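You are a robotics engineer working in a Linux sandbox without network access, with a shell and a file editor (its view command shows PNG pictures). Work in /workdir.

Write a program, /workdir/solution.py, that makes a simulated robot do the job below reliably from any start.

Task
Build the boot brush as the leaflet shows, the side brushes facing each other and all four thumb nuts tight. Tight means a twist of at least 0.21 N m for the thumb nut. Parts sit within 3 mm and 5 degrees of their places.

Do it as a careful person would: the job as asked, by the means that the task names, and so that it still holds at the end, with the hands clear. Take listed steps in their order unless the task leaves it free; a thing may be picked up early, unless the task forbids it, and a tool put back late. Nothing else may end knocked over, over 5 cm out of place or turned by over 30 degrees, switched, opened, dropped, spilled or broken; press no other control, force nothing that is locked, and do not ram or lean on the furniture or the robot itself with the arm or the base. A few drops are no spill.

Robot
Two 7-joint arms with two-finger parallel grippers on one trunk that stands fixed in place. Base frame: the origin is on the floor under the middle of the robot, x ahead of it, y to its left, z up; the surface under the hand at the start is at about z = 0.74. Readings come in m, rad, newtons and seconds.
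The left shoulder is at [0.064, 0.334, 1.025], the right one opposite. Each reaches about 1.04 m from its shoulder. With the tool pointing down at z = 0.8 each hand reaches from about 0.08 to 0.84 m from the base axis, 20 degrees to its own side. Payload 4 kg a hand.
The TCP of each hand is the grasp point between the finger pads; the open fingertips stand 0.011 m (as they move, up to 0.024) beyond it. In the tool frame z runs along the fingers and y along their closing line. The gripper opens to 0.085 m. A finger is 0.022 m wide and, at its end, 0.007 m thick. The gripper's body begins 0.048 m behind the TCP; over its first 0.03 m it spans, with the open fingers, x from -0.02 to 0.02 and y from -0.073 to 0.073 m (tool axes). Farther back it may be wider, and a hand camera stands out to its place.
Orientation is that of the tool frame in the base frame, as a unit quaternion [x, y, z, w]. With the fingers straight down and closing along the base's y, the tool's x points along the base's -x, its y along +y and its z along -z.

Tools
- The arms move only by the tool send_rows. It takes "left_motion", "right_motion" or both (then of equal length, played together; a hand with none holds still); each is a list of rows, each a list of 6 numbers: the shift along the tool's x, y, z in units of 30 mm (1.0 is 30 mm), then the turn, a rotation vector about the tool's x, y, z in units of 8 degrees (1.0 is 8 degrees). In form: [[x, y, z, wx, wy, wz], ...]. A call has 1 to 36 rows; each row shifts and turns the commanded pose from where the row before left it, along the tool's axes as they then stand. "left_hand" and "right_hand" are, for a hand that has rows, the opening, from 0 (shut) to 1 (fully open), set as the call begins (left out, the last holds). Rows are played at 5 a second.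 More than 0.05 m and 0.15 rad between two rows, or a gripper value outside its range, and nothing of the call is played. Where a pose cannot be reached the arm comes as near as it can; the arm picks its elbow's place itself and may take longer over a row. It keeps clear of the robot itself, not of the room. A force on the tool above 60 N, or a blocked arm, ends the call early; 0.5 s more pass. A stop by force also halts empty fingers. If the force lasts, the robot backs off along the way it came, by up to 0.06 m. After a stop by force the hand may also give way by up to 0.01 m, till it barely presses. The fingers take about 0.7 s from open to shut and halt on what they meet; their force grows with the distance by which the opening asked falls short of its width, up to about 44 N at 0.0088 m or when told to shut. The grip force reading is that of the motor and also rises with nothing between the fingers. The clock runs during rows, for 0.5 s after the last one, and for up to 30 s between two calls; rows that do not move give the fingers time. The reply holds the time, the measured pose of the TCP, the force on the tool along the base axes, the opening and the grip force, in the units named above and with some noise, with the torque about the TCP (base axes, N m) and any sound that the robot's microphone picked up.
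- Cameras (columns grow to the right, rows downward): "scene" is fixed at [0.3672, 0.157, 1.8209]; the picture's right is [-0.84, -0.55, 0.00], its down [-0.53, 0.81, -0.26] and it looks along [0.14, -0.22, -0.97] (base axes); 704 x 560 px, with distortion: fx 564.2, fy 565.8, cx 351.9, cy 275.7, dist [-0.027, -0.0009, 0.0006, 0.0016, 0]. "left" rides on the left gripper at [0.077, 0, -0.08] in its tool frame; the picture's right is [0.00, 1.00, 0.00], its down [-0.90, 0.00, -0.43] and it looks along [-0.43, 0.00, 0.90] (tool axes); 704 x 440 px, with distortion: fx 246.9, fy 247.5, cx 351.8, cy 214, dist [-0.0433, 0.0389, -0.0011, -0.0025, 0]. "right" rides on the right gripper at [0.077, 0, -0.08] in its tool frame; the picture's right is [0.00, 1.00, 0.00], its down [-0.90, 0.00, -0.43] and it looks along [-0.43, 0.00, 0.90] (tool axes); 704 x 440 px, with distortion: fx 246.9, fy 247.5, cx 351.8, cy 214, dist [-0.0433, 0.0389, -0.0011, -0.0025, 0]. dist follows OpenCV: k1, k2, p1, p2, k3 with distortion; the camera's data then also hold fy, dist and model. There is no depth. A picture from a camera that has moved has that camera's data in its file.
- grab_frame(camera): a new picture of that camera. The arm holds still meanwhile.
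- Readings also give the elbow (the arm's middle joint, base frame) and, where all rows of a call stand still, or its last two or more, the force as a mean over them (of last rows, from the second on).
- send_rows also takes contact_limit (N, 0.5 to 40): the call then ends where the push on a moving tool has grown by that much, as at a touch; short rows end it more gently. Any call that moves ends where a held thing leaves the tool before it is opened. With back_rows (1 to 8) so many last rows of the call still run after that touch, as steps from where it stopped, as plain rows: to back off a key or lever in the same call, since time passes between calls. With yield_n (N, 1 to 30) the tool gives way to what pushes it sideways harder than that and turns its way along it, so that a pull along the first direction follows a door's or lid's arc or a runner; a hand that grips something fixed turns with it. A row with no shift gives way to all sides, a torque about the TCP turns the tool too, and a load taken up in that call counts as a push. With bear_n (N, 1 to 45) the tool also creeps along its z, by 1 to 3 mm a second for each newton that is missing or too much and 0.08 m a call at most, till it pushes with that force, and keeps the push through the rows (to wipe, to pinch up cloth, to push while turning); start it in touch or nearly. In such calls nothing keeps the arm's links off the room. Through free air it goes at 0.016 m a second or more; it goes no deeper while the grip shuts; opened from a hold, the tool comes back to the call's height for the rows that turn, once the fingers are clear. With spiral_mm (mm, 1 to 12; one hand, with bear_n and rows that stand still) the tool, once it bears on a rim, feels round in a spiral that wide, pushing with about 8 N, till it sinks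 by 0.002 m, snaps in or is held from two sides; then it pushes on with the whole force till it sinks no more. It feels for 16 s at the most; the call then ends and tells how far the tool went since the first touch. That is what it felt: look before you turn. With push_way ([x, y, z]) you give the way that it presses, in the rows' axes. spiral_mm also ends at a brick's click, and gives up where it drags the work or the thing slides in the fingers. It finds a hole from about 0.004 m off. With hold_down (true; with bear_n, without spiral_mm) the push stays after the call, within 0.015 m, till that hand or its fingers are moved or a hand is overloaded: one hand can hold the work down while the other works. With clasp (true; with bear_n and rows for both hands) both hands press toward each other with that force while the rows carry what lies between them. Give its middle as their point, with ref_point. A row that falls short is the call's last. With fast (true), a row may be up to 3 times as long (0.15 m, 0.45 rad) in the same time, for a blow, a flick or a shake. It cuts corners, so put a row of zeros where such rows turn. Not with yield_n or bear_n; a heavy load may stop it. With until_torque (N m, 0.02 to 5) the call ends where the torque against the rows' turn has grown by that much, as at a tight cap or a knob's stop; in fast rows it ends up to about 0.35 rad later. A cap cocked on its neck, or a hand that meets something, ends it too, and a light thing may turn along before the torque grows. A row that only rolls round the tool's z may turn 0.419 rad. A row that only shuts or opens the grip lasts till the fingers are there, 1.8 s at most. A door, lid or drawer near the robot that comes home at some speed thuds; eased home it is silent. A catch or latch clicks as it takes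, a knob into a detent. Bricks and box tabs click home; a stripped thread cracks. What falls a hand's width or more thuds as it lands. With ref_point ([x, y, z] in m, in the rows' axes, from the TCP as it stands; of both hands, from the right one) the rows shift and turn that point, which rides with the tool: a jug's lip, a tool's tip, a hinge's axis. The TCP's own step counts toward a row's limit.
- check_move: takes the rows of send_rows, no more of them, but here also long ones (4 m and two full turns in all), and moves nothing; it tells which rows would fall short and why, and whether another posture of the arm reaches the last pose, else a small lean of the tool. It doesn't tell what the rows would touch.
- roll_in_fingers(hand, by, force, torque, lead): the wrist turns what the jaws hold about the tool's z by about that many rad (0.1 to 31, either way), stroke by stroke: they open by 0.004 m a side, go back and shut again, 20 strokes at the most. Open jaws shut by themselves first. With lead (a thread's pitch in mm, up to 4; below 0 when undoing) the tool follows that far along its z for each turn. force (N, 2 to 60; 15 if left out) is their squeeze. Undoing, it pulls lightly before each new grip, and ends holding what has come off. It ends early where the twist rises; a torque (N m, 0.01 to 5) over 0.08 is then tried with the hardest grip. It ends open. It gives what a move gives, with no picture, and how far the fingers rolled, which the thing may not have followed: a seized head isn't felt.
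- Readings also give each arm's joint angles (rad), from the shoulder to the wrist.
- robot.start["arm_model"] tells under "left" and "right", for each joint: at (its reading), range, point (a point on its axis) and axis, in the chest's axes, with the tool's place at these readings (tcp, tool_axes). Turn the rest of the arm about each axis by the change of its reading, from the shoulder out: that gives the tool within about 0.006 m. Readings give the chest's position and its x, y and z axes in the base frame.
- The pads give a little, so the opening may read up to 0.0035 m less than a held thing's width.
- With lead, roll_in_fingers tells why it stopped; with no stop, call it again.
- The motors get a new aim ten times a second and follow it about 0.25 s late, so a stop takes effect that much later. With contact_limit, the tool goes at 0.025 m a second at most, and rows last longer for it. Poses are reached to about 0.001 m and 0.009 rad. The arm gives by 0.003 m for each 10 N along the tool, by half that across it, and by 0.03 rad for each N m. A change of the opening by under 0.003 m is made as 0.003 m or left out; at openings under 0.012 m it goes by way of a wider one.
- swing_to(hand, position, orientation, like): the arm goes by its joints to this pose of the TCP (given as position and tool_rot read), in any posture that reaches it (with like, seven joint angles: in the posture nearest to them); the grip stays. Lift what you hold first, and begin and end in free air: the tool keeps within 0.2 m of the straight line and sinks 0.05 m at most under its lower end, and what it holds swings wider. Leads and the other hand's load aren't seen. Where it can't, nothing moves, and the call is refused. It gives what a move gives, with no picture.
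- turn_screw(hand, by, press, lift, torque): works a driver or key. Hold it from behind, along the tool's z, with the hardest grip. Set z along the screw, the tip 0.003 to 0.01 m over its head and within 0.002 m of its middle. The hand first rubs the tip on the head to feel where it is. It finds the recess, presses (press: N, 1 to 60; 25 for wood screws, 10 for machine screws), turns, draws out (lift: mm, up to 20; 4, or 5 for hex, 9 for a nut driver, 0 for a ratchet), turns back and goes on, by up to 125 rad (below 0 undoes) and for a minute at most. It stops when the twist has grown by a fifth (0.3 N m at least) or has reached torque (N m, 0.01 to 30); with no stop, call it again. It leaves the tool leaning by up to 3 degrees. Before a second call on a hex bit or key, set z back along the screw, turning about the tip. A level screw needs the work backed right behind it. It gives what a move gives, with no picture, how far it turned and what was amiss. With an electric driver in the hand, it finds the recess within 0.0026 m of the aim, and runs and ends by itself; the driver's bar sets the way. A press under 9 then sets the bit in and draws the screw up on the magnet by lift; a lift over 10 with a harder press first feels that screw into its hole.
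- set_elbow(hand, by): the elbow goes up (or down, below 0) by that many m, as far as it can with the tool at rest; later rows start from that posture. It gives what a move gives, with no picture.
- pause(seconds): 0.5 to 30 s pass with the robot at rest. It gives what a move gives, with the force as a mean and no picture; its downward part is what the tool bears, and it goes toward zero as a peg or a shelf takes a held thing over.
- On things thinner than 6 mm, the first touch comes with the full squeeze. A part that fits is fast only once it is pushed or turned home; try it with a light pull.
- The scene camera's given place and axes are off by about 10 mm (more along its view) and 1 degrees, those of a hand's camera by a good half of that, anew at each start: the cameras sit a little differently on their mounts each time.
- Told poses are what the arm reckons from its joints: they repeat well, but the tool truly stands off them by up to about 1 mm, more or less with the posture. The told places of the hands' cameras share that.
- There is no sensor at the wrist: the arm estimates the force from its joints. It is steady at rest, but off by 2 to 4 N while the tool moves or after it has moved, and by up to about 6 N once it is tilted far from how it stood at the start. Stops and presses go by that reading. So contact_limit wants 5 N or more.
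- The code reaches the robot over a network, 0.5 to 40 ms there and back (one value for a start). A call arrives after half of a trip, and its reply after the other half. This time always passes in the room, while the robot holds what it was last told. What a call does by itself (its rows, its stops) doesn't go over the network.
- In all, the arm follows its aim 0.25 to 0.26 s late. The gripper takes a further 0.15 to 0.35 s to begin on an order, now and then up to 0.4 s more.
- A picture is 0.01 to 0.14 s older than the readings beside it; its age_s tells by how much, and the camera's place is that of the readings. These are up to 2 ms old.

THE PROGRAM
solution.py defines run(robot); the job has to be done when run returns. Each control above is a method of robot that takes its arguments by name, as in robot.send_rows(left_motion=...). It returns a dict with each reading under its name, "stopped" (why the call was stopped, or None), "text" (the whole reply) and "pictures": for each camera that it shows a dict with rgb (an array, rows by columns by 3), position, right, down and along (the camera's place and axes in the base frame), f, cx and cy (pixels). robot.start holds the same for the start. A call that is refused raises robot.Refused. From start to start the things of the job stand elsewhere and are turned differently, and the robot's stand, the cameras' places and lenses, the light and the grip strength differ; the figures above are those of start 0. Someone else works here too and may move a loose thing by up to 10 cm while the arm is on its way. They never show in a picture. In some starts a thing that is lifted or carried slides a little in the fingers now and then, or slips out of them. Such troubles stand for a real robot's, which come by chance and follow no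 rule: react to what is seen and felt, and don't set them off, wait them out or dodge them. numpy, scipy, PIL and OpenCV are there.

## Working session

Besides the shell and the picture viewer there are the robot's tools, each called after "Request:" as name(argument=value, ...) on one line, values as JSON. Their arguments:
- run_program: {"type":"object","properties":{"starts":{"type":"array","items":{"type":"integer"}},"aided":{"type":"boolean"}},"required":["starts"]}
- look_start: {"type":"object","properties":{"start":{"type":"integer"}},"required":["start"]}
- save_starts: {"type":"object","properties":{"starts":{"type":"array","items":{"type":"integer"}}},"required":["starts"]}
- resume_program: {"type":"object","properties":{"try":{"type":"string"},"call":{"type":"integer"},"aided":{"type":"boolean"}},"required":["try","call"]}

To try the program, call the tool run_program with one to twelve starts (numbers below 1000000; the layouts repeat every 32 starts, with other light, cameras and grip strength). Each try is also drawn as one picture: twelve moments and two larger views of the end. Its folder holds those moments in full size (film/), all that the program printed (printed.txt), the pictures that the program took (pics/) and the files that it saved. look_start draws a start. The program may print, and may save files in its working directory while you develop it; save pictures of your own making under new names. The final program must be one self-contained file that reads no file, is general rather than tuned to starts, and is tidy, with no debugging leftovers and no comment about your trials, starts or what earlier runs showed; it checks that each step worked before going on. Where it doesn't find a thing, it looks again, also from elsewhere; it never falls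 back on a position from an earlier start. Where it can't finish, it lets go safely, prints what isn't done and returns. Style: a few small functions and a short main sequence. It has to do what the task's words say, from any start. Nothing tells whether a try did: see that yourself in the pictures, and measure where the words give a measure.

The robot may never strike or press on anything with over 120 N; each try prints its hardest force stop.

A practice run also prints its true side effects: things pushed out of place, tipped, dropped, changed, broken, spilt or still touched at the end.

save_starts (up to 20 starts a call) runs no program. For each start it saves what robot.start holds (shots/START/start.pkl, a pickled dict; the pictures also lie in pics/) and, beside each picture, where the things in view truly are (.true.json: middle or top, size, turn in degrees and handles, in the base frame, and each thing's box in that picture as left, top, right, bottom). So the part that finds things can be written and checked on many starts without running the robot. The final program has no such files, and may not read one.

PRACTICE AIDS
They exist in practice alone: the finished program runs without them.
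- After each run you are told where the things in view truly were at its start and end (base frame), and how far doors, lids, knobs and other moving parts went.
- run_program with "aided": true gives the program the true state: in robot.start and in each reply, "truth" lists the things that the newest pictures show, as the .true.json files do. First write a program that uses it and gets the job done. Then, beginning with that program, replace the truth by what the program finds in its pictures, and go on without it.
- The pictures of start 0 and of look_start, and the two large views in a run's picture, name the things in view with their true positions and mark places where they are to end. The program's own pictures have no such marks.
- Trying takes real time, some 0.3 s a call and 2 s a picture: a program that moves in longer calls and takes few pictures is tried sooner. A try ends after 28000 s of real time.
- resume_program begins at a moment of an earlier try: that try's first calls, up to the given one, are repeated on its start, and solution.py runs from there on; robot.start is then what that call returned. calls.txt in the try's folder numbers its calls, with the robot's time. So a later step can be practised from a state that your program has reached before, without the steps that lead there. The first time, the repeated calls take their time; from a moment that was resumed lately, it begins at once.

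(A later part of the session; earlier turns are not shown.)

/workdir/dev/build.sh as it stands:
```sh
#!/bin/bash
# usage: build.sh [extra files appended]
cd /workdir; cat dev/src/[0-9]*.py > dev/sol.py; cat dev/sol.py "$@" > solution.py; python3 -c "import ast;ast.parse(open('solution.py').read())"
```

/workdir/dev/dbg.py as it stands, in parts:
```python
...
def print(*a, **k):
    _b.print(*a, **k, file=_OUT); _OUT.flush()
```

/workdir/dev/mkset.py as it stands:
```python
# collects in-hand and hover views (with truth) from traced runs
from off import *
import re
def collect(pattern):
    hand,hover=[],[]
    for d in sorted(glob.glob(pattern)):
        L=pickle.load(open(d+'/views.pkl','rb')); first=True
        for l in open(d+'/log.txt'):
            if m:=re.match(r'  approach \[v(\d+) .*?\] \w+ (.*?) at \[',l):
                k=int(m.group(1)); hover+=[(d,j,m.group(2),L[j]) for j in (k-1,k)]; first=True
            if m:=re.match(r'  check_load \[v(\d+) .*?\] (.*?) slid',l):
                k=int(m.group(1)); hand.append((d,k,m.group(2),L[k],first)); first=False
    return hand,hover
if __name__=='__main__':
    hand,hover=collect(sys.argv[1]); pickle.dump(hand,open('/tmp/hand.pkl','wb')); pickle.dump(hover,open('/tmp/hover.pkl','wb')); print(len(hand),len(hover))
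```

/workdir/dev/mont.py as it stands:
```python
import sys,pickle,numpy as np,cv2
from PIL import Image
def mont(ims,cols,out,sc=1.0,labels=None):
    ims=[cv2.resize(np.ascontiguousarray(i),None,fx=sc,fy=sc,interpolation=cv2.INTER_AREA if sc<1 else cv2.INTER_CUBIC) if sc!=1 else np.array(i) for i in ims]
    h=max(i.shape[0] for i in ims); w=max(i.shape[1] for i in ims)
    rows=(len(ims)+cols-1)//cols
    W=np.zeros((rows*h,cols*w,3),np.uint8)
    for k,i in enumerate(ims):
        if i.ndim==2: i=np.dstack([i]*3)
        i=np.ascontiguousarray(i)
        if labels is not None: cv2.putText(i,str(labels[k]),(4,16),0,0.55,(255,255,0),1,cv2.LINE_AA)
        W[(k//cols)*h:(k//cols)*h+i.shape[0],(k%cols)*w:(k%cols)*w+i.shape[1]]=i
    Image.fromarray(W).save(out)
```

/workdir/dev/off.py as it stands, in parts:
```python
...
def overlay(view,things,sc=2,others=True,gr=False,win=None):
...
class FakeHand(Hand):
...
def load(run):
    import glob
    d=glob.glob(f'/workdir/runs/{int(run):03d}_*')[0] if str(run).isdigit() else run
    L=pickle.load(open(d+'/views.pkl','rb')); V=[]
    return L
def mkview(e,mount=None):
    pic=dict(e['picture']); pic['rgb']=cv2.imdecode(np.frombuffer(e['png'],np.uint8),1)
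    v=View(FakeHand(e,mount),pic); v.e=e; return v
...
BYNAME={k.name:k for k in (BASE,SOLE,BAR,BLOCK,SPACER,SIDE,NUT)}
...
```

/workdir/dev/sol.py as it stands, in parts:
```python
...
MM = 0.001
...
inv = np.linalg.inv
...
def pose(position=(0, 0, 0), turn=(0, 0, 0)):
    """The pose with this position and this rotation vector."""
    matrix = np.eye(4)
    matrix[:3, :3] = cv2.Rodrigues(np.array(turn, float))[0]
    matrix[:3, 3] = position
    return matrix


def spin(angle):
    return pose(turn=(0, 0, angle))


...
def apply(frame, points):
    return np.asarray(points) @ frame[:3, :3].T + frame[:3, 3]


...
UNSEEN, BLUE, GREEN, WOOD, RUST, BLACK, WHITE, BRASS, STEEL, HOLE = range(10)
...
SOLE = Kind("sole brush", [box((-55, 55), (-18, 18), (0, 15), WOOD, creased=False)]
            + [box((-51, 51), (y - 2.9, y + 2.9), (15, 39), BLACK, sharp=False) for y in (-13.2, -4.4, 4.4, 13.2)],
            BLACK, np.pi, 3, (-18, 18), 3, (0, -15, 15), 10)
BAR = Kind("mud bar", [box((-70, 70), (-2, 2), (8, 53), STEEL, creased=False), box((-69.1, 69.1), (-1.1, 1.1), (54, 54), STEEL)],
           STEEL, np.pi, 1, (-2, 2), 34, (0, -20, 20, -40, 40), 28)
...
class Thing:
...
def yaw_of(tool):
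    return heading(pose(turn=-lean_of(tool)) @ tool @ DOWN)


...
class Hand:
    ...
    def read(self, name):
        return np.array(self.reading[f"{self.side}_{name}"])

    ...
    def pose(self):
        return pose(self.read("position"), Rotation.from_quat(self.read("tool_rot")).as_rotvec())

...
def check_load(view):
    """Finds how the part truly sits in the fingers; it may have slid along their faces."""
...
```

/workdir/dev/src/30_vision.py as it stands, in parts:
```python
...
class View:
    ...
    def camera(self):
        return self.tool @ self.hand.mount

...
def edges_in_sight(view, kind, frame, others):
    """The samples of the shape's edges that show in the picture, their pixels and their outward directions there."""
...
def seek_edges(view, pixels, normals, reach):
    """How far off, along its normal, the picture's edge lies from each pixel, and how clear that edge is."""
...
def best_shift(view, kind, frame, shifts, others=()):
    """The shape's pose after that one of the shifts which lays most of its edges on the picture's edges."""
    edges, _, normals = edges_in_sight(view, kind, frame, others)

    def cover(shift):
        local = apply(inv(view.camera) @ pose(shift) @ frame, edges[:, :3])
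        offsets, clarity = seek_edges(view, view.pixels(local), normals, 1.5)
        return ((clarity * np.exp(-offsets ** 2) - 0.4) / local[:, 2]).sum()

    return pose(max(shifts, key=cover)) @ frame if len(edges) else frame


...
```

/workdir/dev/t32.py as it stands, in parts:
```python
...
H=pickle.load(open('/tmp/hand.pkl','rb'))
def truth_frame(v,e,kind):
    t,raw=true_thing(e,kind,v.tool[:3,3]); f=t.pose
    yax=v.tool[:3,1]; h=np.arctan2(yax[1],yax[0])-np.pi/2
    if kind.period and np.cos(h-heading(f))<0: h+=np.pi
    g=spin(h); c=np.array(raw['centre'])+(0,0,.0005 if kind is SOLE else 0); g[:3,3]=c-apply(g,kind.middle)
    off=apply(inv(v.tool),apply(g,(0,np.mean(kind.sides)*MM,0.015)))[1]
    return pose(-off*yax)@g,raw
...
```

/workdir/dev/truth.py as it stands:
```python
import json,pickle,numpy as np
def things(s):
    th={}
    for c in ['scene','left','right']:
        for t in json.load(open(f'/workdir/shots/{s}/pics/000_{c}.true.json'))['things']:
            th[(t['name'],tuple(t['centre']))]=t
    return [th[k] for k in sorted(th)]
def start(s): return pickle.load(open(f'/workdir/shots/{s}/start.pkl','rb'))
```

View /tmp/a.png

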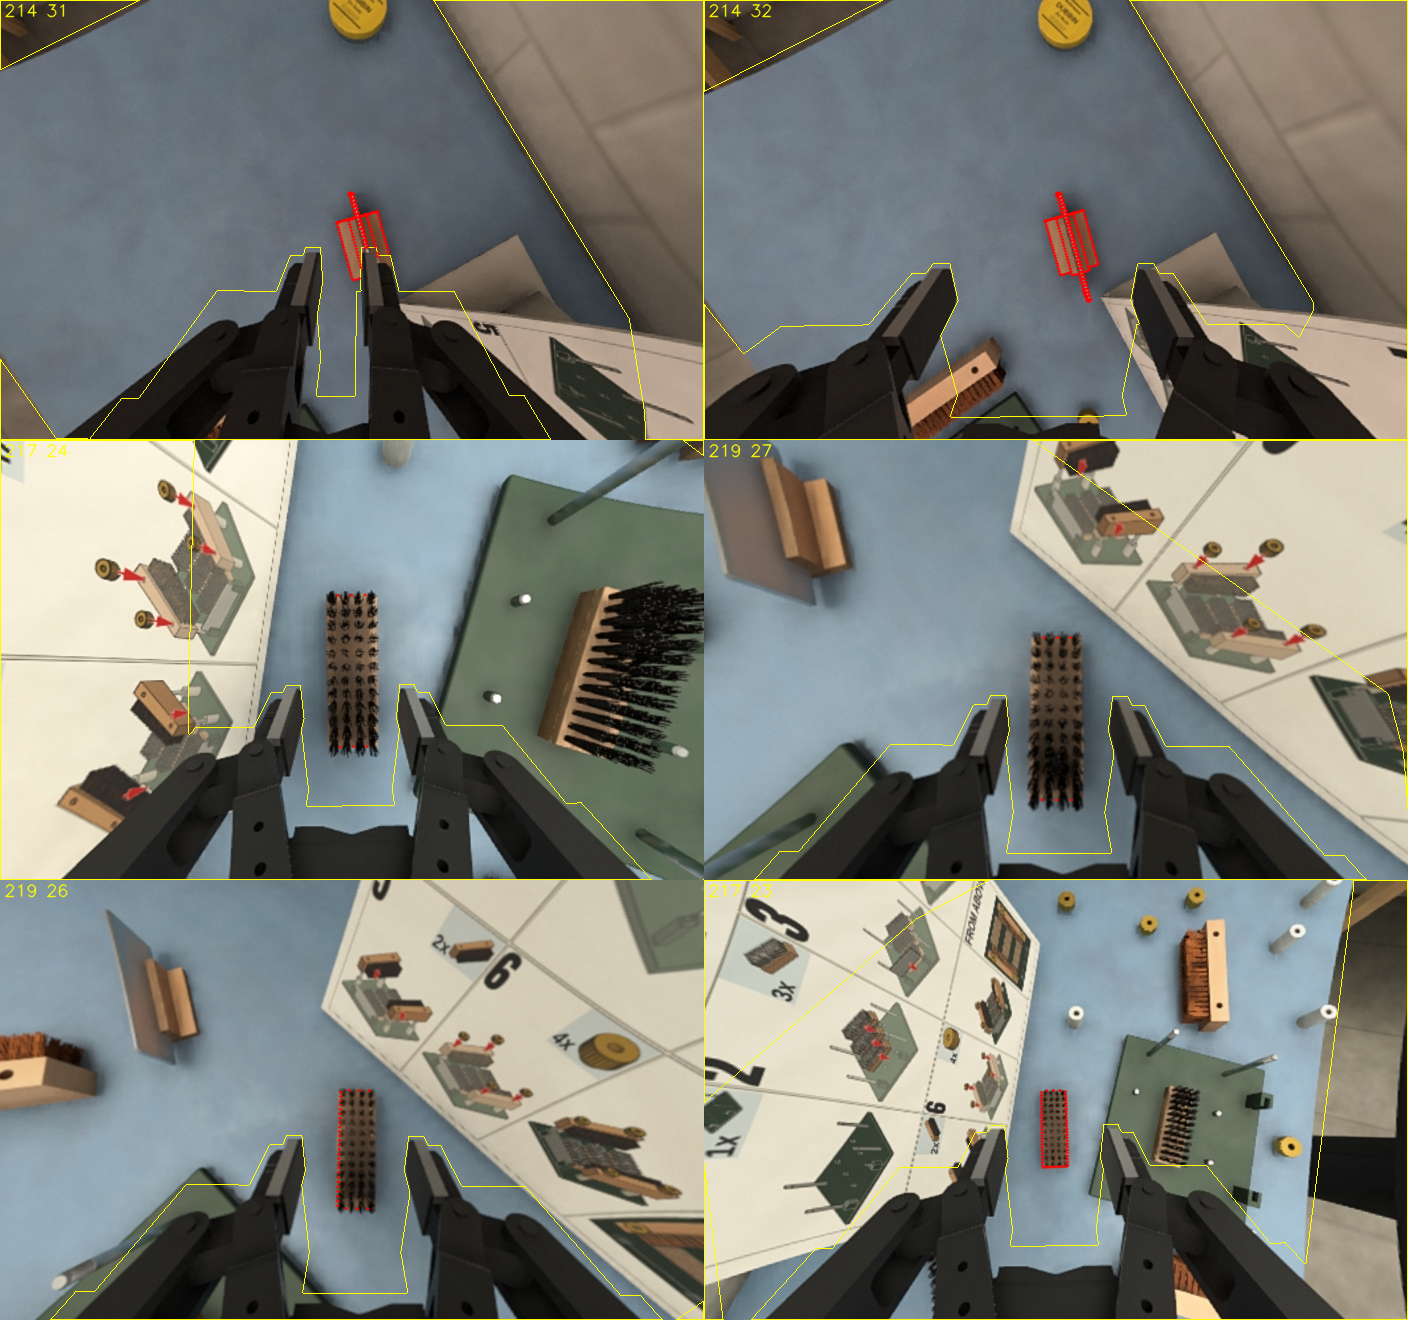

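```bash
cd /workdir/dev; export OMP_NUM_THREADS=1; cat > t39.py <<'E'
from off import *
L=load('/workdir/runs/022_start213')
for k in (15,16,17):
    r=L[k]['reading']; print(k,L[k]['side'],r['right_position'],r['right_joint angles'],r['right_elbow'],r['left_position'],r['left_elbow'], np.degrees(yaw_of(FakeHand(dict(L[k],side='right')).pose)))
st=start(21); print(st['arm_model']['right']['range'])
E
python3 t39.py; sed -n 22,39p ../runs/022_start213/log.txt | cut -c1-150; sed -n 50,62p ../runs/022_start213/log.txt | cut -c1-150
```

```text
15 left [0.42, -0.4698, 1.0506] [2.009, -1.129, 0.988, 1.648, 1.018, 2.051, -0.86] [0.228, -0.669, 1.2101] [0.5181, 0.0715, 0.9408] [0.2292, 0.1341, 1.3569] 175.8723605430861
16 right [0.4386, -0.0321, 0.9604] [3.061, -0.991, 1.574, 1.541, 0.995, 1.58, -0.927] [0.4091, -0.3459, 1.26] [0.4223, 0.4698, 1.0508] [0.1461, 0.3412, 1.437] -149.25854912946477
17 right [0.441, -0.0299, 0.9805] [3.061, -0.929, 1.613, 1.499, 0.93, 1.567, -0.88] [0.393, -0.3449, 1.2822] [0.4223, 0.4698, 1.0508] [0.1461, 0.3412, 1.437] -149.7310499558894
[[-3.05433, 3.05433], [-2.19911, 2.19911], [-3.05433, 3.05433], [0.03491, 2.53073], [-3.05433, 3.05433], [-2.04204, 2.04204], [-3.05433, 3.05433]]
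    #36 t82 l 7  p[518.1  71.5 940.8] w85.1 F[ 0.5 -0.4  0.7]    
  calibrate [v15 cpu9.0] left [-1.32 -3.54  0.21] [0.31 0.06 0.08] base [567.01 -49.83 740.  ] h0.05 s0.00
  survey [v15 cpu24.8] 
      base [567.01 -49.83 740.  ] h0.05 s0.00
      side brush [760.48  46.54 741.41] h116.63 s6.00
      side brush [ 514.18 -239.31  740.  ] h-168.21 s0.00
      sole brush [417.8  407.47 740.  ] h130.37 s0.00
      sole brush [443.53 203.99 740.  ] h50.26 s0.00
      sole brush [652.66 339.02 740.  ] h113.44 s0.00
      mud bar [594.91 178.84 740.  ] h121.18 s0.00
      thumb nut [ 437.09 -493.98  740.  ] h0.00 s0.00
      thumb nut [ 489.1  -396.42  740.  ] h0.00 s0.00
      thumb nut [ 762.46 -317.81  740.  ] h0.00 s0.00
      thumb nut [ 775.25 -199.59  740.  ] h0.00 s0.00
      spacer [ 378.8  -207.02  740.  ] h0.00 s0.00
      spacer [406.38 -79.23 740.  ] h0.00 s0.00
      spacer [ 542.12 -446.9   740.  ] h0.00 s0.00
      spacer [ 663.69 -355.74  740.  ] h0.00 s0.00 missing [] foreign 24505
  observe [v16 cpu0.1] sure 3 of 14
  choose_plan [v16 cpu0.2] right sole brush at [445.38 203.16 740.  ] h53.57 s0.00 lean 0 off [-0.    0.   26.78] seating True goal [567.01 -49.83 753
    #44 t108 r 10 {'right_hand': 0.612} p[440.1 -31.2 960.7] w52.4 F[ 0.5 -1.1 -0.6]    
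    #45 t109 r 10 {'right_hand': 0.612} p[441.2 -30.1 960.5] w52.4 F[ 0.5 -1.2 -0.4]    
  approach SETBACK the right arm fell short of its goal
Setback: the right arm fell short of its goal.
== recover
    #46 t110 r 2  p[441.  -29.9 980.5] w52.4 F[ 1.9 -0.3 -1.2]    
    #47 t112 r 5 {'right_hand': 1.0} p[441.  -29.9 980.5] w85.1 F[ 2.2 -0.2 -1.3]    
  observe [v17 cpu0.1] sure 3 of 14
  choose_plan [v17 cpu0.2] right sole brush at [447.01 205.44 740.  ] h53.51 s0.00 lean 0 off [-0.    0.   26.78] seating True goal [567.01 -49.83 753
    #49 t114 r 11 {'right_hand': 0.612} p[441.  -29.9 980.5] w52.4 F[ 2.1  0.  -1.2]    
    #50 t115 r 11 {'right_hand': 0.612} p[442.2 -29.1 981. ] w52.4 F[ 1.2 -0.3 -2. ]    
```

View /workdir/runs/022_start213/film.png

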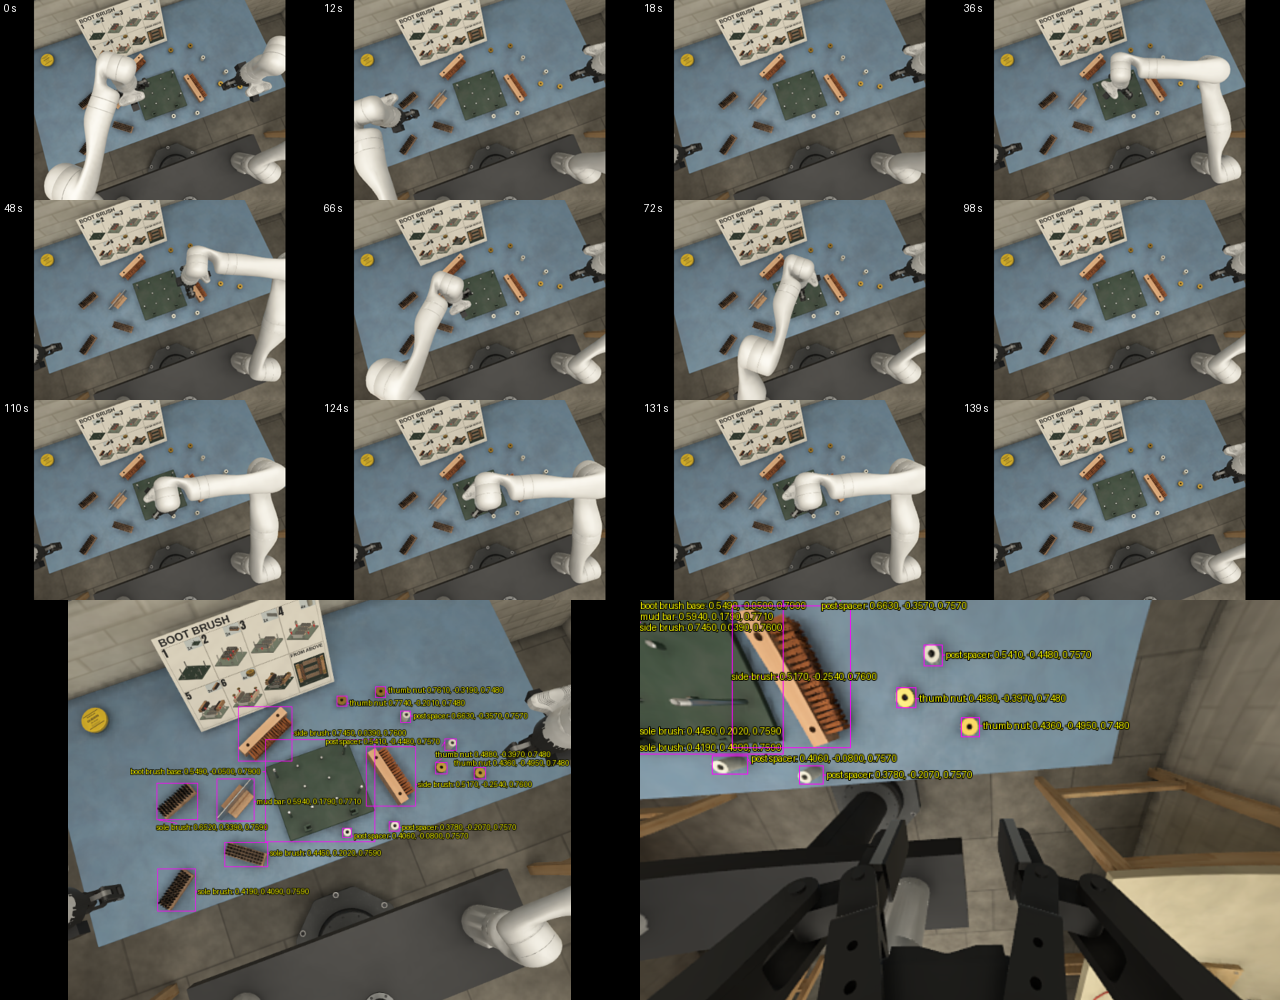

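```bash
cd /workdir/dev; export OMP_NUM_THREADS=1; cat > t39.py <<'E'
from off import *
for s in range(32):
    st=start(s); print(s,np.round(st['left_joint angles'],1),np.round(st['right_joint angles'],1))
for d in sorted(glob.glob('/workdir/runs/022*')):
    L=load(d); Q={s:np.array([e['reading'][s+'_joint angles'] for e in L if e['side']==s]) for s in ('left','right')}
    print(d[-3:],*[f"{s[0]} {np.round(Q[s].min(0),1)} {np.round(Q[s].max(0),1)}" for s in Q])
E
python3 t39.py
```

```text
0 [ 0.7  0.3 -0.   1.2  0.   1.6  2.4] [-0.9  0.6 -1.6  1.6  0.6  1.6  2.4]
1 [-0.2  0.3 -0.5  1.4  0.2  1.5  2.8] [-0.6  0.6 -1.3  1.5  0.6  1.5  2.4]
2 [ 0.   0.2 -0.5  1.4  0.1  1.6  2.6] [-0.6  0.6 -1.3  1.5  0.6  1.5  2.4]
3 [ 0.3  0.6 -0.4  0.9  0.2  1.6  2.5] [ 2.1 -0.6  1.4  1.5  0.6  1.7  2.5]
4 [ 0.4  0.4 -0.3  1.4  0.1  1.4  2.5] [-0.8  0.6 -1.5  1.4  0.6  1.7  2.5]
5 [-0.2  0.3 -0.9  1.4  0.2  1.5  2.5] [-0.3  0.5 -1.   1.4  0.4  1.4  2.5]
6 [ 0.7  0.3 -0.1  1.5  0.   1.3  2.3] [ 0.6  0.3  1.2  1.4 -0.3  1.6 -2.5]
7 [ 0.8  0.3 -0.   1.3  0.   1.5  2.3] [ 2.1 -0.6  1.4  1.6  0.6  1.7  2.5]
8 [ 0.1  0.4 -0.7  1.5  0.2  1.4  2.4] [-0.8  0.5 -1.4  1.5  0.5  1.6  2.6]
9 [-0.2  0.5 -0.8  1.4  0.3  1.4  2.6] [-0.5  0.4 -1.2  1.5  0.3  1.5  2.4]
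10 [ 0.1  0.3 -0.6  1.5  0.2  1.4  2.5] [-0.2  0.3 -0.8  1.5  0.2  1.5  2.5]
11 [ 0.1  0.4 -0.6  1.5  0.2  1.4  2.4] [-0.6  0.4 -1.3  1.4  0.4  1.6  2.4]
12 [-0.5  0.7 -1.3  1.3  0.7  1.6  2.5] [ 0.2  0.3 -0.5  1.3  0.2  1.5  2.5]
13 [ 0.   0.3 -0.6  1.5  0.2  1.4  2.5] [-0.   0.3 -0.6  1.4  0.1  1.5  2.6]
14 [ 0.1  0.4 -0.6  1.5  0.2  1.4  2.5] [-0.7  0.6 -1.3  1.5  0.5  1.5  2.5]
15 [ 0.6  0.3 -0.3  1.2  0.1  1.6  2.3] [ 0.4  0.3  1.   1.6 -0.2  1.4 -2.6]
16 [-0.3  0.6 -1.   1.4  0.5  1.5  2.5] [ 0.   0.3 -0.5  1.4  0.1  1.5  2.6]
17 [ 0.1  0.4 -0.6  1.4  0.2  1.4  2.4] [-0.8  0.3 -1.3  1.6  0.3  1.5  2.6]
18 [ 0.3  0.4 -0.4  1.2  0.1  1.5  2.5] [-0.7  0.3 -1.3  1.5  0.3  1.6  2.5]
19 [-0.6  0.3 -1.2  1.5  0.3  1.5  2.5] [-0.2  0.3 -0.8  1.4  0.2  1.5  2.5]
20 [ 0.   0.4 -0.7  1.4  0.3  1.4  2.4] [-0.2  0.3 -0.7  1.5  0.2  1.4  2.6]
21 [ 0.4  0.4 -0.4  1.1  0.1  1.6  2.4] [ 0.5  0.4  1.   1.5 -0.4  1.4 -2.7]
22 [ 0.2  0.4 -0.4  1.3  0.1  1.5  2.5] [-0.8  0.6 -1.5  1.6  0.6  1.6  2.5]
23 [ 0.3  0.4 -0.4  1.4  0.1  1.4  2.5] [-0.7  0.6 -1.4  1.6  0.6  1.5  2.5]
24 [ 0.4  0.6 -0.3  0.9  0.2  1.6  2.5] [ 0.   0.4  0.7  1.4 -0.3  1.4 -2.5]
25 [ 0.2  0.4 -0.4  1.4  0.2  1.4  2.5] [-0.7  0.6 -1.3  1.6  0.6  1.4  2.5]
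26 [ 0.2  0.5 -0.7  1.4  0.3  1.4  2.3] [-0.7  0.6 -1.5  1.5  0.6  1.6  2.5]
27 [ 0.2  0.4 -0.5  1.3  0.2  1.5  2.5] [-0.6  0.3 -1.2  1.6  0.3  1.5  2.6]
28 [-0.   0.3 -0.6  1.6  0.1  1.4  2.6] [-0.4  0.3 -1.   1.5  0.3  1.5  2.5]
29 [ 0.4  0.6 -0.3  0.8  0.2  1.7  2.5] [ 0.5  0.3  1.2  1.5 -0.3  1.5 -2.5]
30 [ 0.2  0.4 -0.5  1.4  0.2  1.5  2.5] [-0.7  0.5 -1.2  1.5  0.4  1.5  2.6]
31 [-0.2  0.5 -0.8  1.4  0.4  1.4  2.5] [-0.7  0.6 -1.3  1.5  0.5  1.5  2.5]
212 l [-0.2  0.3 -0.7  0.8 -0.3  0.7 -2. ] [1.  1.1 0.5 1.8 0.5 1.4 2.2] r [-0.1  0.4 -0.9  0.8 -0.1  0.7 -1.9] [0.7 1.1 0.2 1.5 0.7 1.3 2.1]
213 l [ 0.2  0.3 -0.4  1.  -0.4  0.9 -1.7] [0.9 0.9 0.7 1.5 0.3 1.3 2.3] r [ 2.6 -1.2  1.6  1.3  0.4  1.  -2.8] [ 3.1 -0.4  2.3  1.6  1.2  1.6  1.8]
214 l [-0.   0.3 -0.6  0.3 -0.3  0.6 -1.8] [0.9 1.1 0.5 2.1 0.5 1.6 2.2] r [ 0.3  0.4 -0.2  1.3 -0.6  0.9 -1.5] [1.1 0.8 1.  1.7 0.2 1.3 2.4]
215 l [-0.7  0.3 -0.6  0.6 -0.4  0.6 -1.8] [0.9 1.1 0.6 2.  0.4 1.5 2.2] r [-0.8  0.4 -1.2  0.3  0.   0.6 -2.2] [ 0.8  1.3 -0.   2.   0.9  1.6  2. ]
216 l [ 0.5  0.4 -0.   0.3 -0.5  0.9 -1.9] [0.7 1.2 0.8 1.5 0.  1.7 2.5] r [-0.1  0.3 -0.3  0.7 -0.4  0.9 -1.8] [0.4 1.  0.5 1.5 0.3 1.5 2.4]
217 l [-0.1  0.3 -0.5  0.3 -0.4  0.6 -1.7] [0.9 1.1 0.7 2.  0.3 1.8 2.3] r [-0.4  0.4 -1.2  1.   0.2  0.9 -2.1] [ 0.5  1.1 -0.3  1.5  0.9  1.5  2. ]
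218 l [ 0.2  0.3 -0.4  0.8 -0.5  0.8 -1.8] [0.8 1.  0.7 1.7 0.3 1.4 2.4] r [-0.4  0.4 -1.2  0.7  0.1  0.9 -2.1] [ 0.8  1.2 -0.1  1.5  0.9  1.5  2. ]
219 l [-0.1  0.3 -0.5  1.  -0.4  0.6 -1.8] [0.7 0.9 0.5 1.9 0.4 1.3 2.3] r [-0.4  0.4 -1.1  0.6  0.3  0.7 -2.2] [ 0.7  1.3 -0.4  1.5  0.9  1.6  2.2]
220 l [-0.   0.3 -0.5  1.  -0.4  0.7 -1.8] [0.6 0.9 0.5 1.9 0.4 1.4 2.3] r [-0.4  0.4 -1.1  0.5  0.3  0.9 -2.3] [ 0.5  1.2 -0.6  1.5  0.9  1.7  2.2]
221 l [ 0.2  0.3 -0.4  0.8 -0.5  0.9 -1.8] [1.  1.  0.7 1.7 0.3 1.4 2.4] r [-0.1  0.3 -0.5  0.6 -0.6  0.8 -2.1] [1.1 1.1 0.8 1.7 0.3 1.5 2.3]
222 l [-0.1  0.3 -0.4  0.5 -0.6  0.7 -1.7] [1.  1.1 0.7 1.9 0.3 1.6 2.3] r [-0.3  0.4 -1.   0.3 -0.3  0.4 -2.1] [0.7 1.2 0.4 2.  0.8 1.7 2.2]
223 l [-0.7  0.3 -0.6  0.6 -0.5  0.6 -1.7] [0.9 1.1 0.7 2.1 0.5 1.5 2.2] r [-0.2  0.4 -1.   0.3 -0.3  0.7 -2. ] [0.8 1.2 0.4 1.9 1.3 1.8 2.1]
```

```bash
cd /workdir; grep -n -m1 -B34 -A16 "^Setback" runs/022_start215/log.txt | cut -c1-175 | sed 's/stopped in row/row/'; echo; grep -B7 -A1 "^Setback: the fingers met" runs/022_start223/log.txt | cut -c1-250
```

```text
67-  approach [v22 cpu0.6] left sole brush at [413.91 435.08 740.  ] h65.90 s0.00 lean 0 off [-15.    -0.    26.78] seating True goal [501.13  52.43 753.7 ] h-86.54 s0.00 cost
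68-    #56 t124 l 2  p[420.1 449.  816.3] w51.8 F[-0.4  0.1 -1.2]    
69-    #57 t127 l 3 {'contact_limit': 10} p[419.8 448.9 767.1] w51.8 F[-0.9  1.8 -0.7]    
70-    #58 t129 l 5 {'left_hand': 0.0} p[419.9 448.9 767.3] w35.8 F[-1.   1.7  0.2]    
71-    #59 t132 l 16  p[500.3  67.3 882. ] w35.8 F[-0.7  1.  -2.9]    
72-  check_load [v23 cpu0.2] sole brush slid(tool axes) [-7.85 -0.   -2.09] [-0.   -0.02 -0.03] edges 0.75 true-est [ 0.25 -8.17 -2.8 ] yaw 94.0 tilt 0
73-  refit_base [v23 cpu0.0] seat moved [-0.1   0.09 -0.46] [-0.05  0.03 -0.07] edges 0.92
74-    #61 t134 l 4  p[500.6  60.  799.3] w35.8 F[-1.4  0.6 -1.7]    
75-  check_load [v24 cpu0.2] sole brush slid(tool axes) [-0.07  0.03  3.96] [-0.02 -0.02 -0.02] edges 0.82 true-est [ 1.06 -7.94  1.85] yaw 94.0 tilt 0
76-  refit_base [v24 cpu0.0] seat moved [0.12 0.16 0.25] [-0.02 -0.03 -0.08] edges 0.78
77-    #63 t136 l 2  p[500.7  59.  799.8] w35.8 F[-0.6 -0.2 -1.7]    
78-    #64 t138 l 11 {'contact_limit': 16} p[502.   58.9 792.2] w35.8 F[-0.1 -0.7 -1.1] STOP row 7 (left hand): the force on the too   
79-  press_down [v24 cpu0.0] above 10.1
80-    #65 t155 l 5 {'bear_n': 12, 'spiral_mm': 4} p[500.9  59.6 791.7] w35.8 F[-0.5  1.1  7. ]    
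81-    #66 t156 l 8 {'contact_limit': 16} p[500.9  60.6 791.6] w35.8 F[-0.1  1.8 -0.7] STOP row 5 (left hand): the force on the too   
82-  press_down [v24 cpu0.0] above 9.5
83-    #67 t157 l 2  p[500.6  60.1 802.8] w35.8 F[ 0.1  0.5 -2.7]    
84-  check_load [v25 cpu0.2] sole brush slid(tool axes) [-0.09  0.04 -0.48] [-0.01 -0.05 -0.03] edges 0.82 true-est [ 1.09 -8.17  1.9 ] yaw 93.0 tilt 1
85-  refit_base [v25 cpu0.0] seat moved [0.29 0.16 0.01] [-0.02 -0.    0.  ] edges 0.78
86-    #69 t159 l 2  p[501.6  59.9 799.5] w35.8 F[-0.4  0.5 -2.1]    
87-    #70 t160 l 11 {'contact_limit': 16} p[501.9  59.1 791.6] w35.8 F[-2.2  0.2 -0.4] STOP row 7 (left hand): the force on the too   
88-  press_down [v25 cpu0.0] above 9.9
89-    #71 t178 l 5 {'bear_n': 12, 'spiral_mm': 4} p[502.1  59.7 790.9] w35.8 F[-1.4  1.3  7. ]    
90-    #72 t179 l 8 {'contact_limit': 16} p[502.2  59.8 790.8] w35.8 F[-0.3  0.5 -2. ] STOP row 5 (left hand): the force on the too   
91-  press_down [v25 cpu0.0] above 9.1
92-    #73 t180 l 2  p[499.9  59.8 803. ] w35.8 F[ 0.   1.3 -1.1]    
93-  check_load [v26 cpu0.2] sole brush slid(tool axes) [ 0.05 -0.03 -0.5 ] [-0.01 -0.07  0.04] edges 0.71 true-est [ 0.79 -7.8   2.19] yaw 93.0 tilt 1
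94-  refit_base [v26 cpu0.0] seat moved [-0.09 -0.15  0.19] [-0.03  0.   -0.03] edges 0.77
95-    #75 t181 l 2  p[502.2  59.  798.7] w35.8 F[-0.4  0.6 -1.6]    
96-    #76 t183 l 11 {'contact_limit': 16} p[502.   58.8 790.7] w35.8 F[-0.4  0.   0.8] STOP row 8 (left hand): the force on the too   
97-  press_down [v26 cpu0.0] above 9.3
98-    #77 t201 l 5 {'bear_n': 12, 'spiral_mm': 4} p[501.8  59.  790.3] w35.8 F[ 0.  -2.8  7. ]    
99-    #78 t202 l 8 {'contact_limit': 16} p[501.9  59.  790.1] w35.8 F[-0.6  0.4  0. ] STOP row 5 (left hand): the force on the too   
100-  press_down [v26 cpu0.0] above 8.7
101:Setback: the sole brush does not go home.
102-== recover
103-    #79 t203 l 4  p[502.5  59.  883.9] w35.8 F[-0.5 -0.2 -1.7]    
104-    #80 t205 l 4  p[500.2  67.7 883.9] w35.8 F[ 0.5  1.5 -3.4]    
105-  check_load [v27 cpu0.2] sole brush slid(tool axes) [ 0.09  0.03 -0.15] [-0.02 -0.04 -0.02] edges 0.82 true-est [ 0.48 -7.62  2.15] yaw 93.0 tilt 1
106-  refit_base [v27 cpu0.0] seat moved [ 0.27  0.08 -0.33] [-0.01  0.02  0.01] edges 0.93
107-    #82 t207 l 6  p[501.3  59.  801.4] w35.8 F[-0.7 -0.1 -2.1]    
108-  check_load [v28 cpu0.2] sole brush slid(tool axes) [ 7.97  0.07 -3.74] [-0.   -0.03  0.09] edges 0.96 true-est [-0.11  0.08 -1.21] yaw 94.0 tilt 0
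109-  refit_base [v28 cpu0.0] seat moved [-0.13  0.12  0.07] [-0.02  0.02  0.03] edges 0.79
110-    #84 t208 l 2  p[500.   67.6 795. ] w35.8 F[-0.2 -0.7 -1. ]    
111-    #85 t211 l 11 {'contact_limit': 16} p[501.   67.5 779. ] w35.8 F[-0.8  0.5 -1.5] STOP row 10 (left hand): the force on the to   
112-  press_down [v28 cpu0.0] above 1.8
113-    #86 t213 l 5 {'left_hand': 0.515} p[501.   67.5 779. ] w44.2 F[-0.8  0.7 -1.5]    
114-    #87 t214 l 4  p[501.4  67.1 881.5] w44.2 F[ 0.4  0.8 -1.5]    
115-  refit_base [v29 cpu0.0] seat moved [ 0.09 -0.14 -0.14] [-0.06 -0.   -0.07] edges 0.88
116-  check_seat [v29 cpu0.0] True true-est [0.57 0.6  0.06] yaw 94.0 tilt 0
117-== sole brush [62.   0.  13.7]

    #82 t158 l 2 {'left_hand': 0.612} p[425.2 394.2 880.7] w52.5 F[-0.6 -0.2  0.4]    
  observe [v32 cpu0.1] sure 1 of 12
    #84 t160 l 3 {'left_hand': 0.612} p[424.6 394.5 816.2] w52.5 F[-1.7  0.  -0.4]    
  observe [v33 cpu0.1] sure 1 of 12
  approach [v33 cpu0.6] left sole brush at [416.29 382.2  740.  ] h72.35 s0.00 lean 0 off [-15.    -0.    26.78] seating True goal [429.83  32.65 753.7 ] h-89.58 s0.00 cost 2.07 true-est [-0.29  0.8  -0.5 ] yaw 74.0 tilt 0
    #86 t161 l 2  p[425.1 394.6 817.3] w52.5 F[-2.2  1.4  1.7]    
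    #87 t163 l 3 {'contact_limit': 10} p[424.6 394.6 798.2] w52.5 F[-1.5 -1.4  2.1] STOP stopped in row 2 (left hand): the force on the too   
Setback: the fingers met something on their way round the sole brush.
== recover
--
    #91 t168 l 4 {'left_hand': 0.612} p[423.5 395.5 881.4] w52.5 F[ 0.1 -0.8  1.4]    
  observe [v35 cpu0.1] sure 1 of 12
    #93 t170 l 5 {'left_hand': 0.612} p[424.6 393.9 816.2] w52.5 F[-1.6  1.4  0.9]    
  observe [v36 cpu0.1] sure 1 of 12
  approach [v36 cpu0.6] left sole brush at [416.64 381.67 740.  ] h72.10 s0.00 lean 0 off [-15.    -0.    26.78] seating True goal [429.83  32.65 753.7 ] h-89.58 s0.00 cost 2.07 true-est [-0.64  0.33 -0.5 ] yaw 74.0 tilt 0
    #95 t172 l 2  p[426.  394.7 817.3] w52.5 F[0.3 0.2 1.4]    
    #96 t173 l 3 {'contact_limit': 10} p[425.8 394.  798.6] w52.5 F[-1.7 -0.1  3. ] STOP stopped in row 2 (left hand): the force on the too   
Setback: the fingers met something on their way round the sole brush.
== recover
```

```bash
cd /workdir/dev; export OMP_NUM_THREADS=1 OPENBLAS_NUM_THREADS=1; python3 mkset.py '/workdir/runs/02[12]*'; cat > t40.py <<'E'
from t32 import *
ims=[];lab=[];seen=set()
for d,k,nm,e,first in H:
    if nm!='sole brush' or not first: continue
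    v=mkview(e); g,raw=truth_frame(v,e,SOLE); off=round(apply(inv(g),v.camera[:3,3])[0]*1000)
    key=(d,abs(off)//12)
    if key in seen: continue
    seen.add(key)
    ims.append(overlay(v,[Thing(SOLE,g)],sc=2,win=((352,215),(130,230)))); lab.append(f'{d[-3:]} {k} {off}')
mont(ims[-21:],7,'/tmp/a.png',labels=lab[-21:]); print(len(ims))
E
python3 t40.py
```

```text
254 278
30
```

View /tmp/a.png

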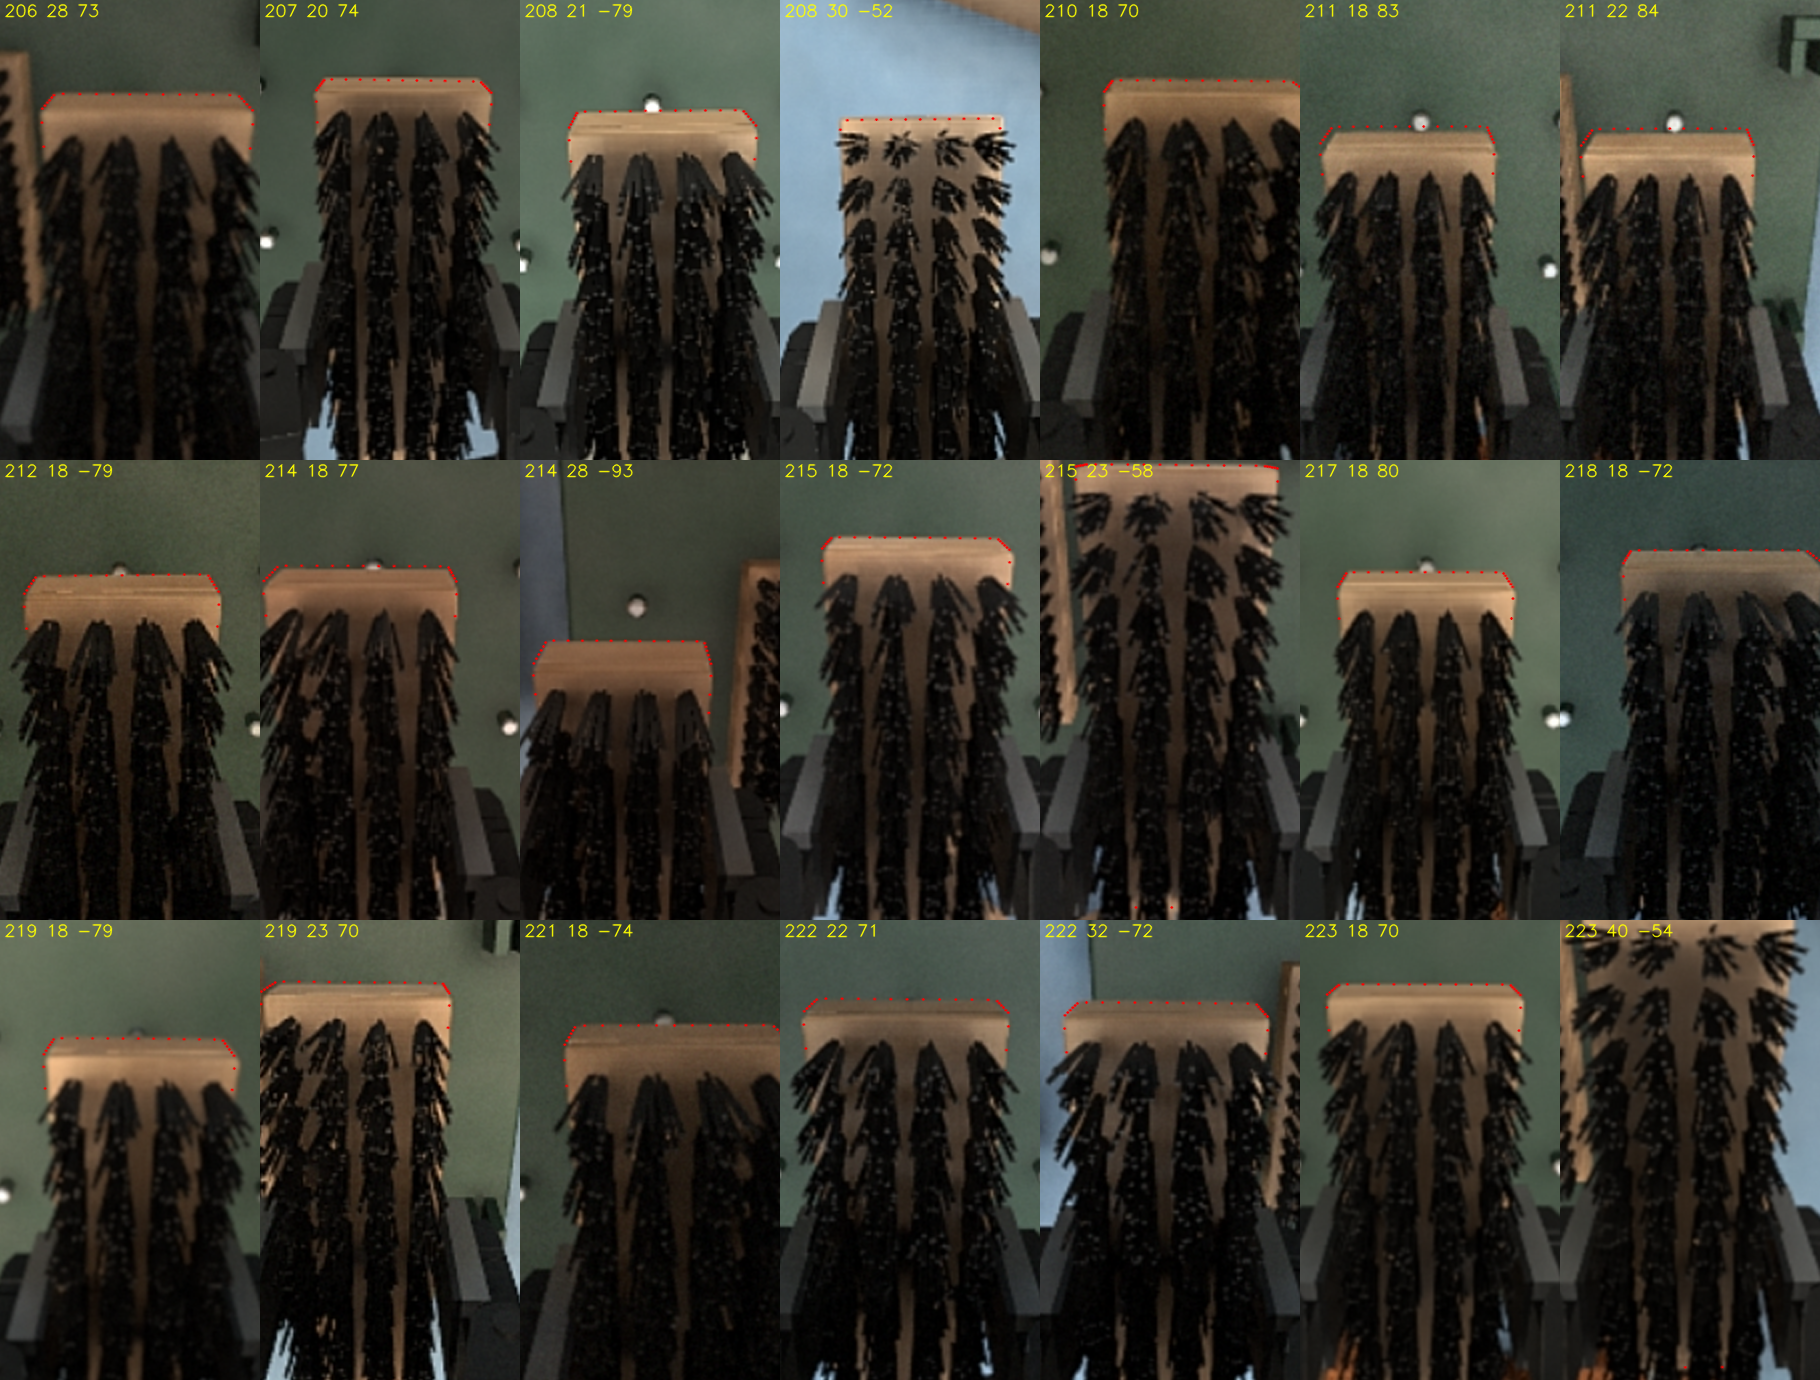

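```bash
cd /workdir; python3 - <<'E'
def sub(p,a,b,cnt=1):
    s=open(p).read(); assert a in s,(p,a); open(p,'w').write(s.replace(a,b,cnt))
sub('dev/src/30_vision.py','''    """The shape's pose after that one of the shifts which lays most of its edges on the picture's edges."""
    edges, _, normals = edges_in_sight(view, kind, frame, others)

    def cover(shift):
        local = apply(inv(view.camera) @ pose(shift) @ frame, edges[:, :3])
        offsets, clarity = seek_edges(view, view.pixels(local), normals, 1.5)
        return ((clarity * np.exp(-offsets ** 2) - 0.4) / local[:, 2]).sum()
''','''    """The shape's pose after that one of the shifts which lays most of its edges on the picture's, best on the ground's."""
    edges, _, normals = edges_in_sight(view, kind, frame, others)
    ground = np.isin(view.colours, (BLUE, GREEN)).astype(np.float32)

    def cover(shift):
        local = apply(inv(view.camera) @ pose(shift) @ frame, edges[:, :3])
        pixels = view.pixels(local)
        offsets, clarity = seek_edges(view, pixels, normals, 1.5)
        sides = cv2.remap(ground, np.float32([pixels - 3 * normals, pixels + 3 * normals]), None, cv2.INTER_LINEAR)
        return ((clarity * np.exp(-offsets ** 2) + 0.5 * abs(sides[0] - sides[1]) - 0.5) / local[:, 2]).sum()
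''')
E
bash dev/build.sh; cd dev;  export OMP_NUM_THREADS=1 OPENBLAS_NUM_THREADS=1; cat > t41.py <<'E'
from t32 import *
def one(i):
    d,k,nm,e,first=H[i]; kind=BYNAME[nm]; v=mkview(e); g,raw=truth_frame(v,e,kind)
    if raw['tilt']>1 or kind is BAR: return None
    rng=np.random.default_rng(i); out=[]
    for j in range(2):
        p=rng.uniform(-6,6,3)*MM*(1,0,1); f=pose(v.tool[:3,:3]@p)@g; t0=time.time()
        v.hand.load=Thing(kind,inv(v.tool)@f)
        try: check_load(v); ok=1
        except Setback: ok=0
        f=v.load[0].pose
        out.append([*((apply(f,kind.middle)-apply(g,kind.middle))@spin(yaw_of(v.tool))[:3,:3]*1000)[[0,2]],ok])
    return nm,d[-3:],k,np.array(out),time.time()-t0
if __name__=='__main__':
    R=[r for r in Pool(2).map(one,range(len(H))) if r]
    for nm in ('sole brush','spacer','side brush','thumb nut'):
        A=np.array([r[3] for r in R if r[0]==nm]); print(nm,len(A),'median',np.round(np.median(A,(0,1)),2),'p90 abs',np.round(np.percentile(abs(A),90,(0,1)),2),'ok',A[...,2].mean().round(2),'t',round(np.mean([r[4] for r in R if r[0]==nm]),2))
        for r in R:
            if r[0]==nm and (abs(r[3][:,0]).max()>1.8 or abs(r[3][:,1]).max()>4 or r[3][:,2].min()==0): print('   ',r[1],r[2],np.round(r[3],1).tolist())
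E
python3 t41.py
```

```text
sole brush 90 median [ 0.26 -0.58  1.  ] p90 abs [0.93 2.65 1.  ] ok 1.0 t 0.26
    215 23 [[0.0, 0.9, 1.0], [0.2, -10.5, 1.0]]
    223 40 [[0.2, -5.7, 1.0], [0.2, -5.7, 1.0]]
    223 41 [[-0.5, -5.2, 1.0], [-0.5, -5.2, 1.0]]
spacer 56 median [-0.04 -0.21  1.  ] p90 abs [1.49 1.5  1.  ] ok 1.0 t 0.4
    211 122 [[1.9, -1.8, 1.0], [1.7, -1.2, 1.0]]
    223 68 [[-2.6, 0.9, 1.0], [-2.8, 1.0, 1.0]]
    223 69 [[-1.9, 1.0, 1.0], [-1.5, 0.9, 1.0]]
side brush 28 median [ 0.38 -0.65  1.  ] p90 abs [0.82 1.18 1.  ] ok 1.0 t 0.45
thumb nut 41 median [ 0.48 -0.86  1.  ] p90 abs [1.13 1.45 1.  ] ok 1.0 t 0.39
```

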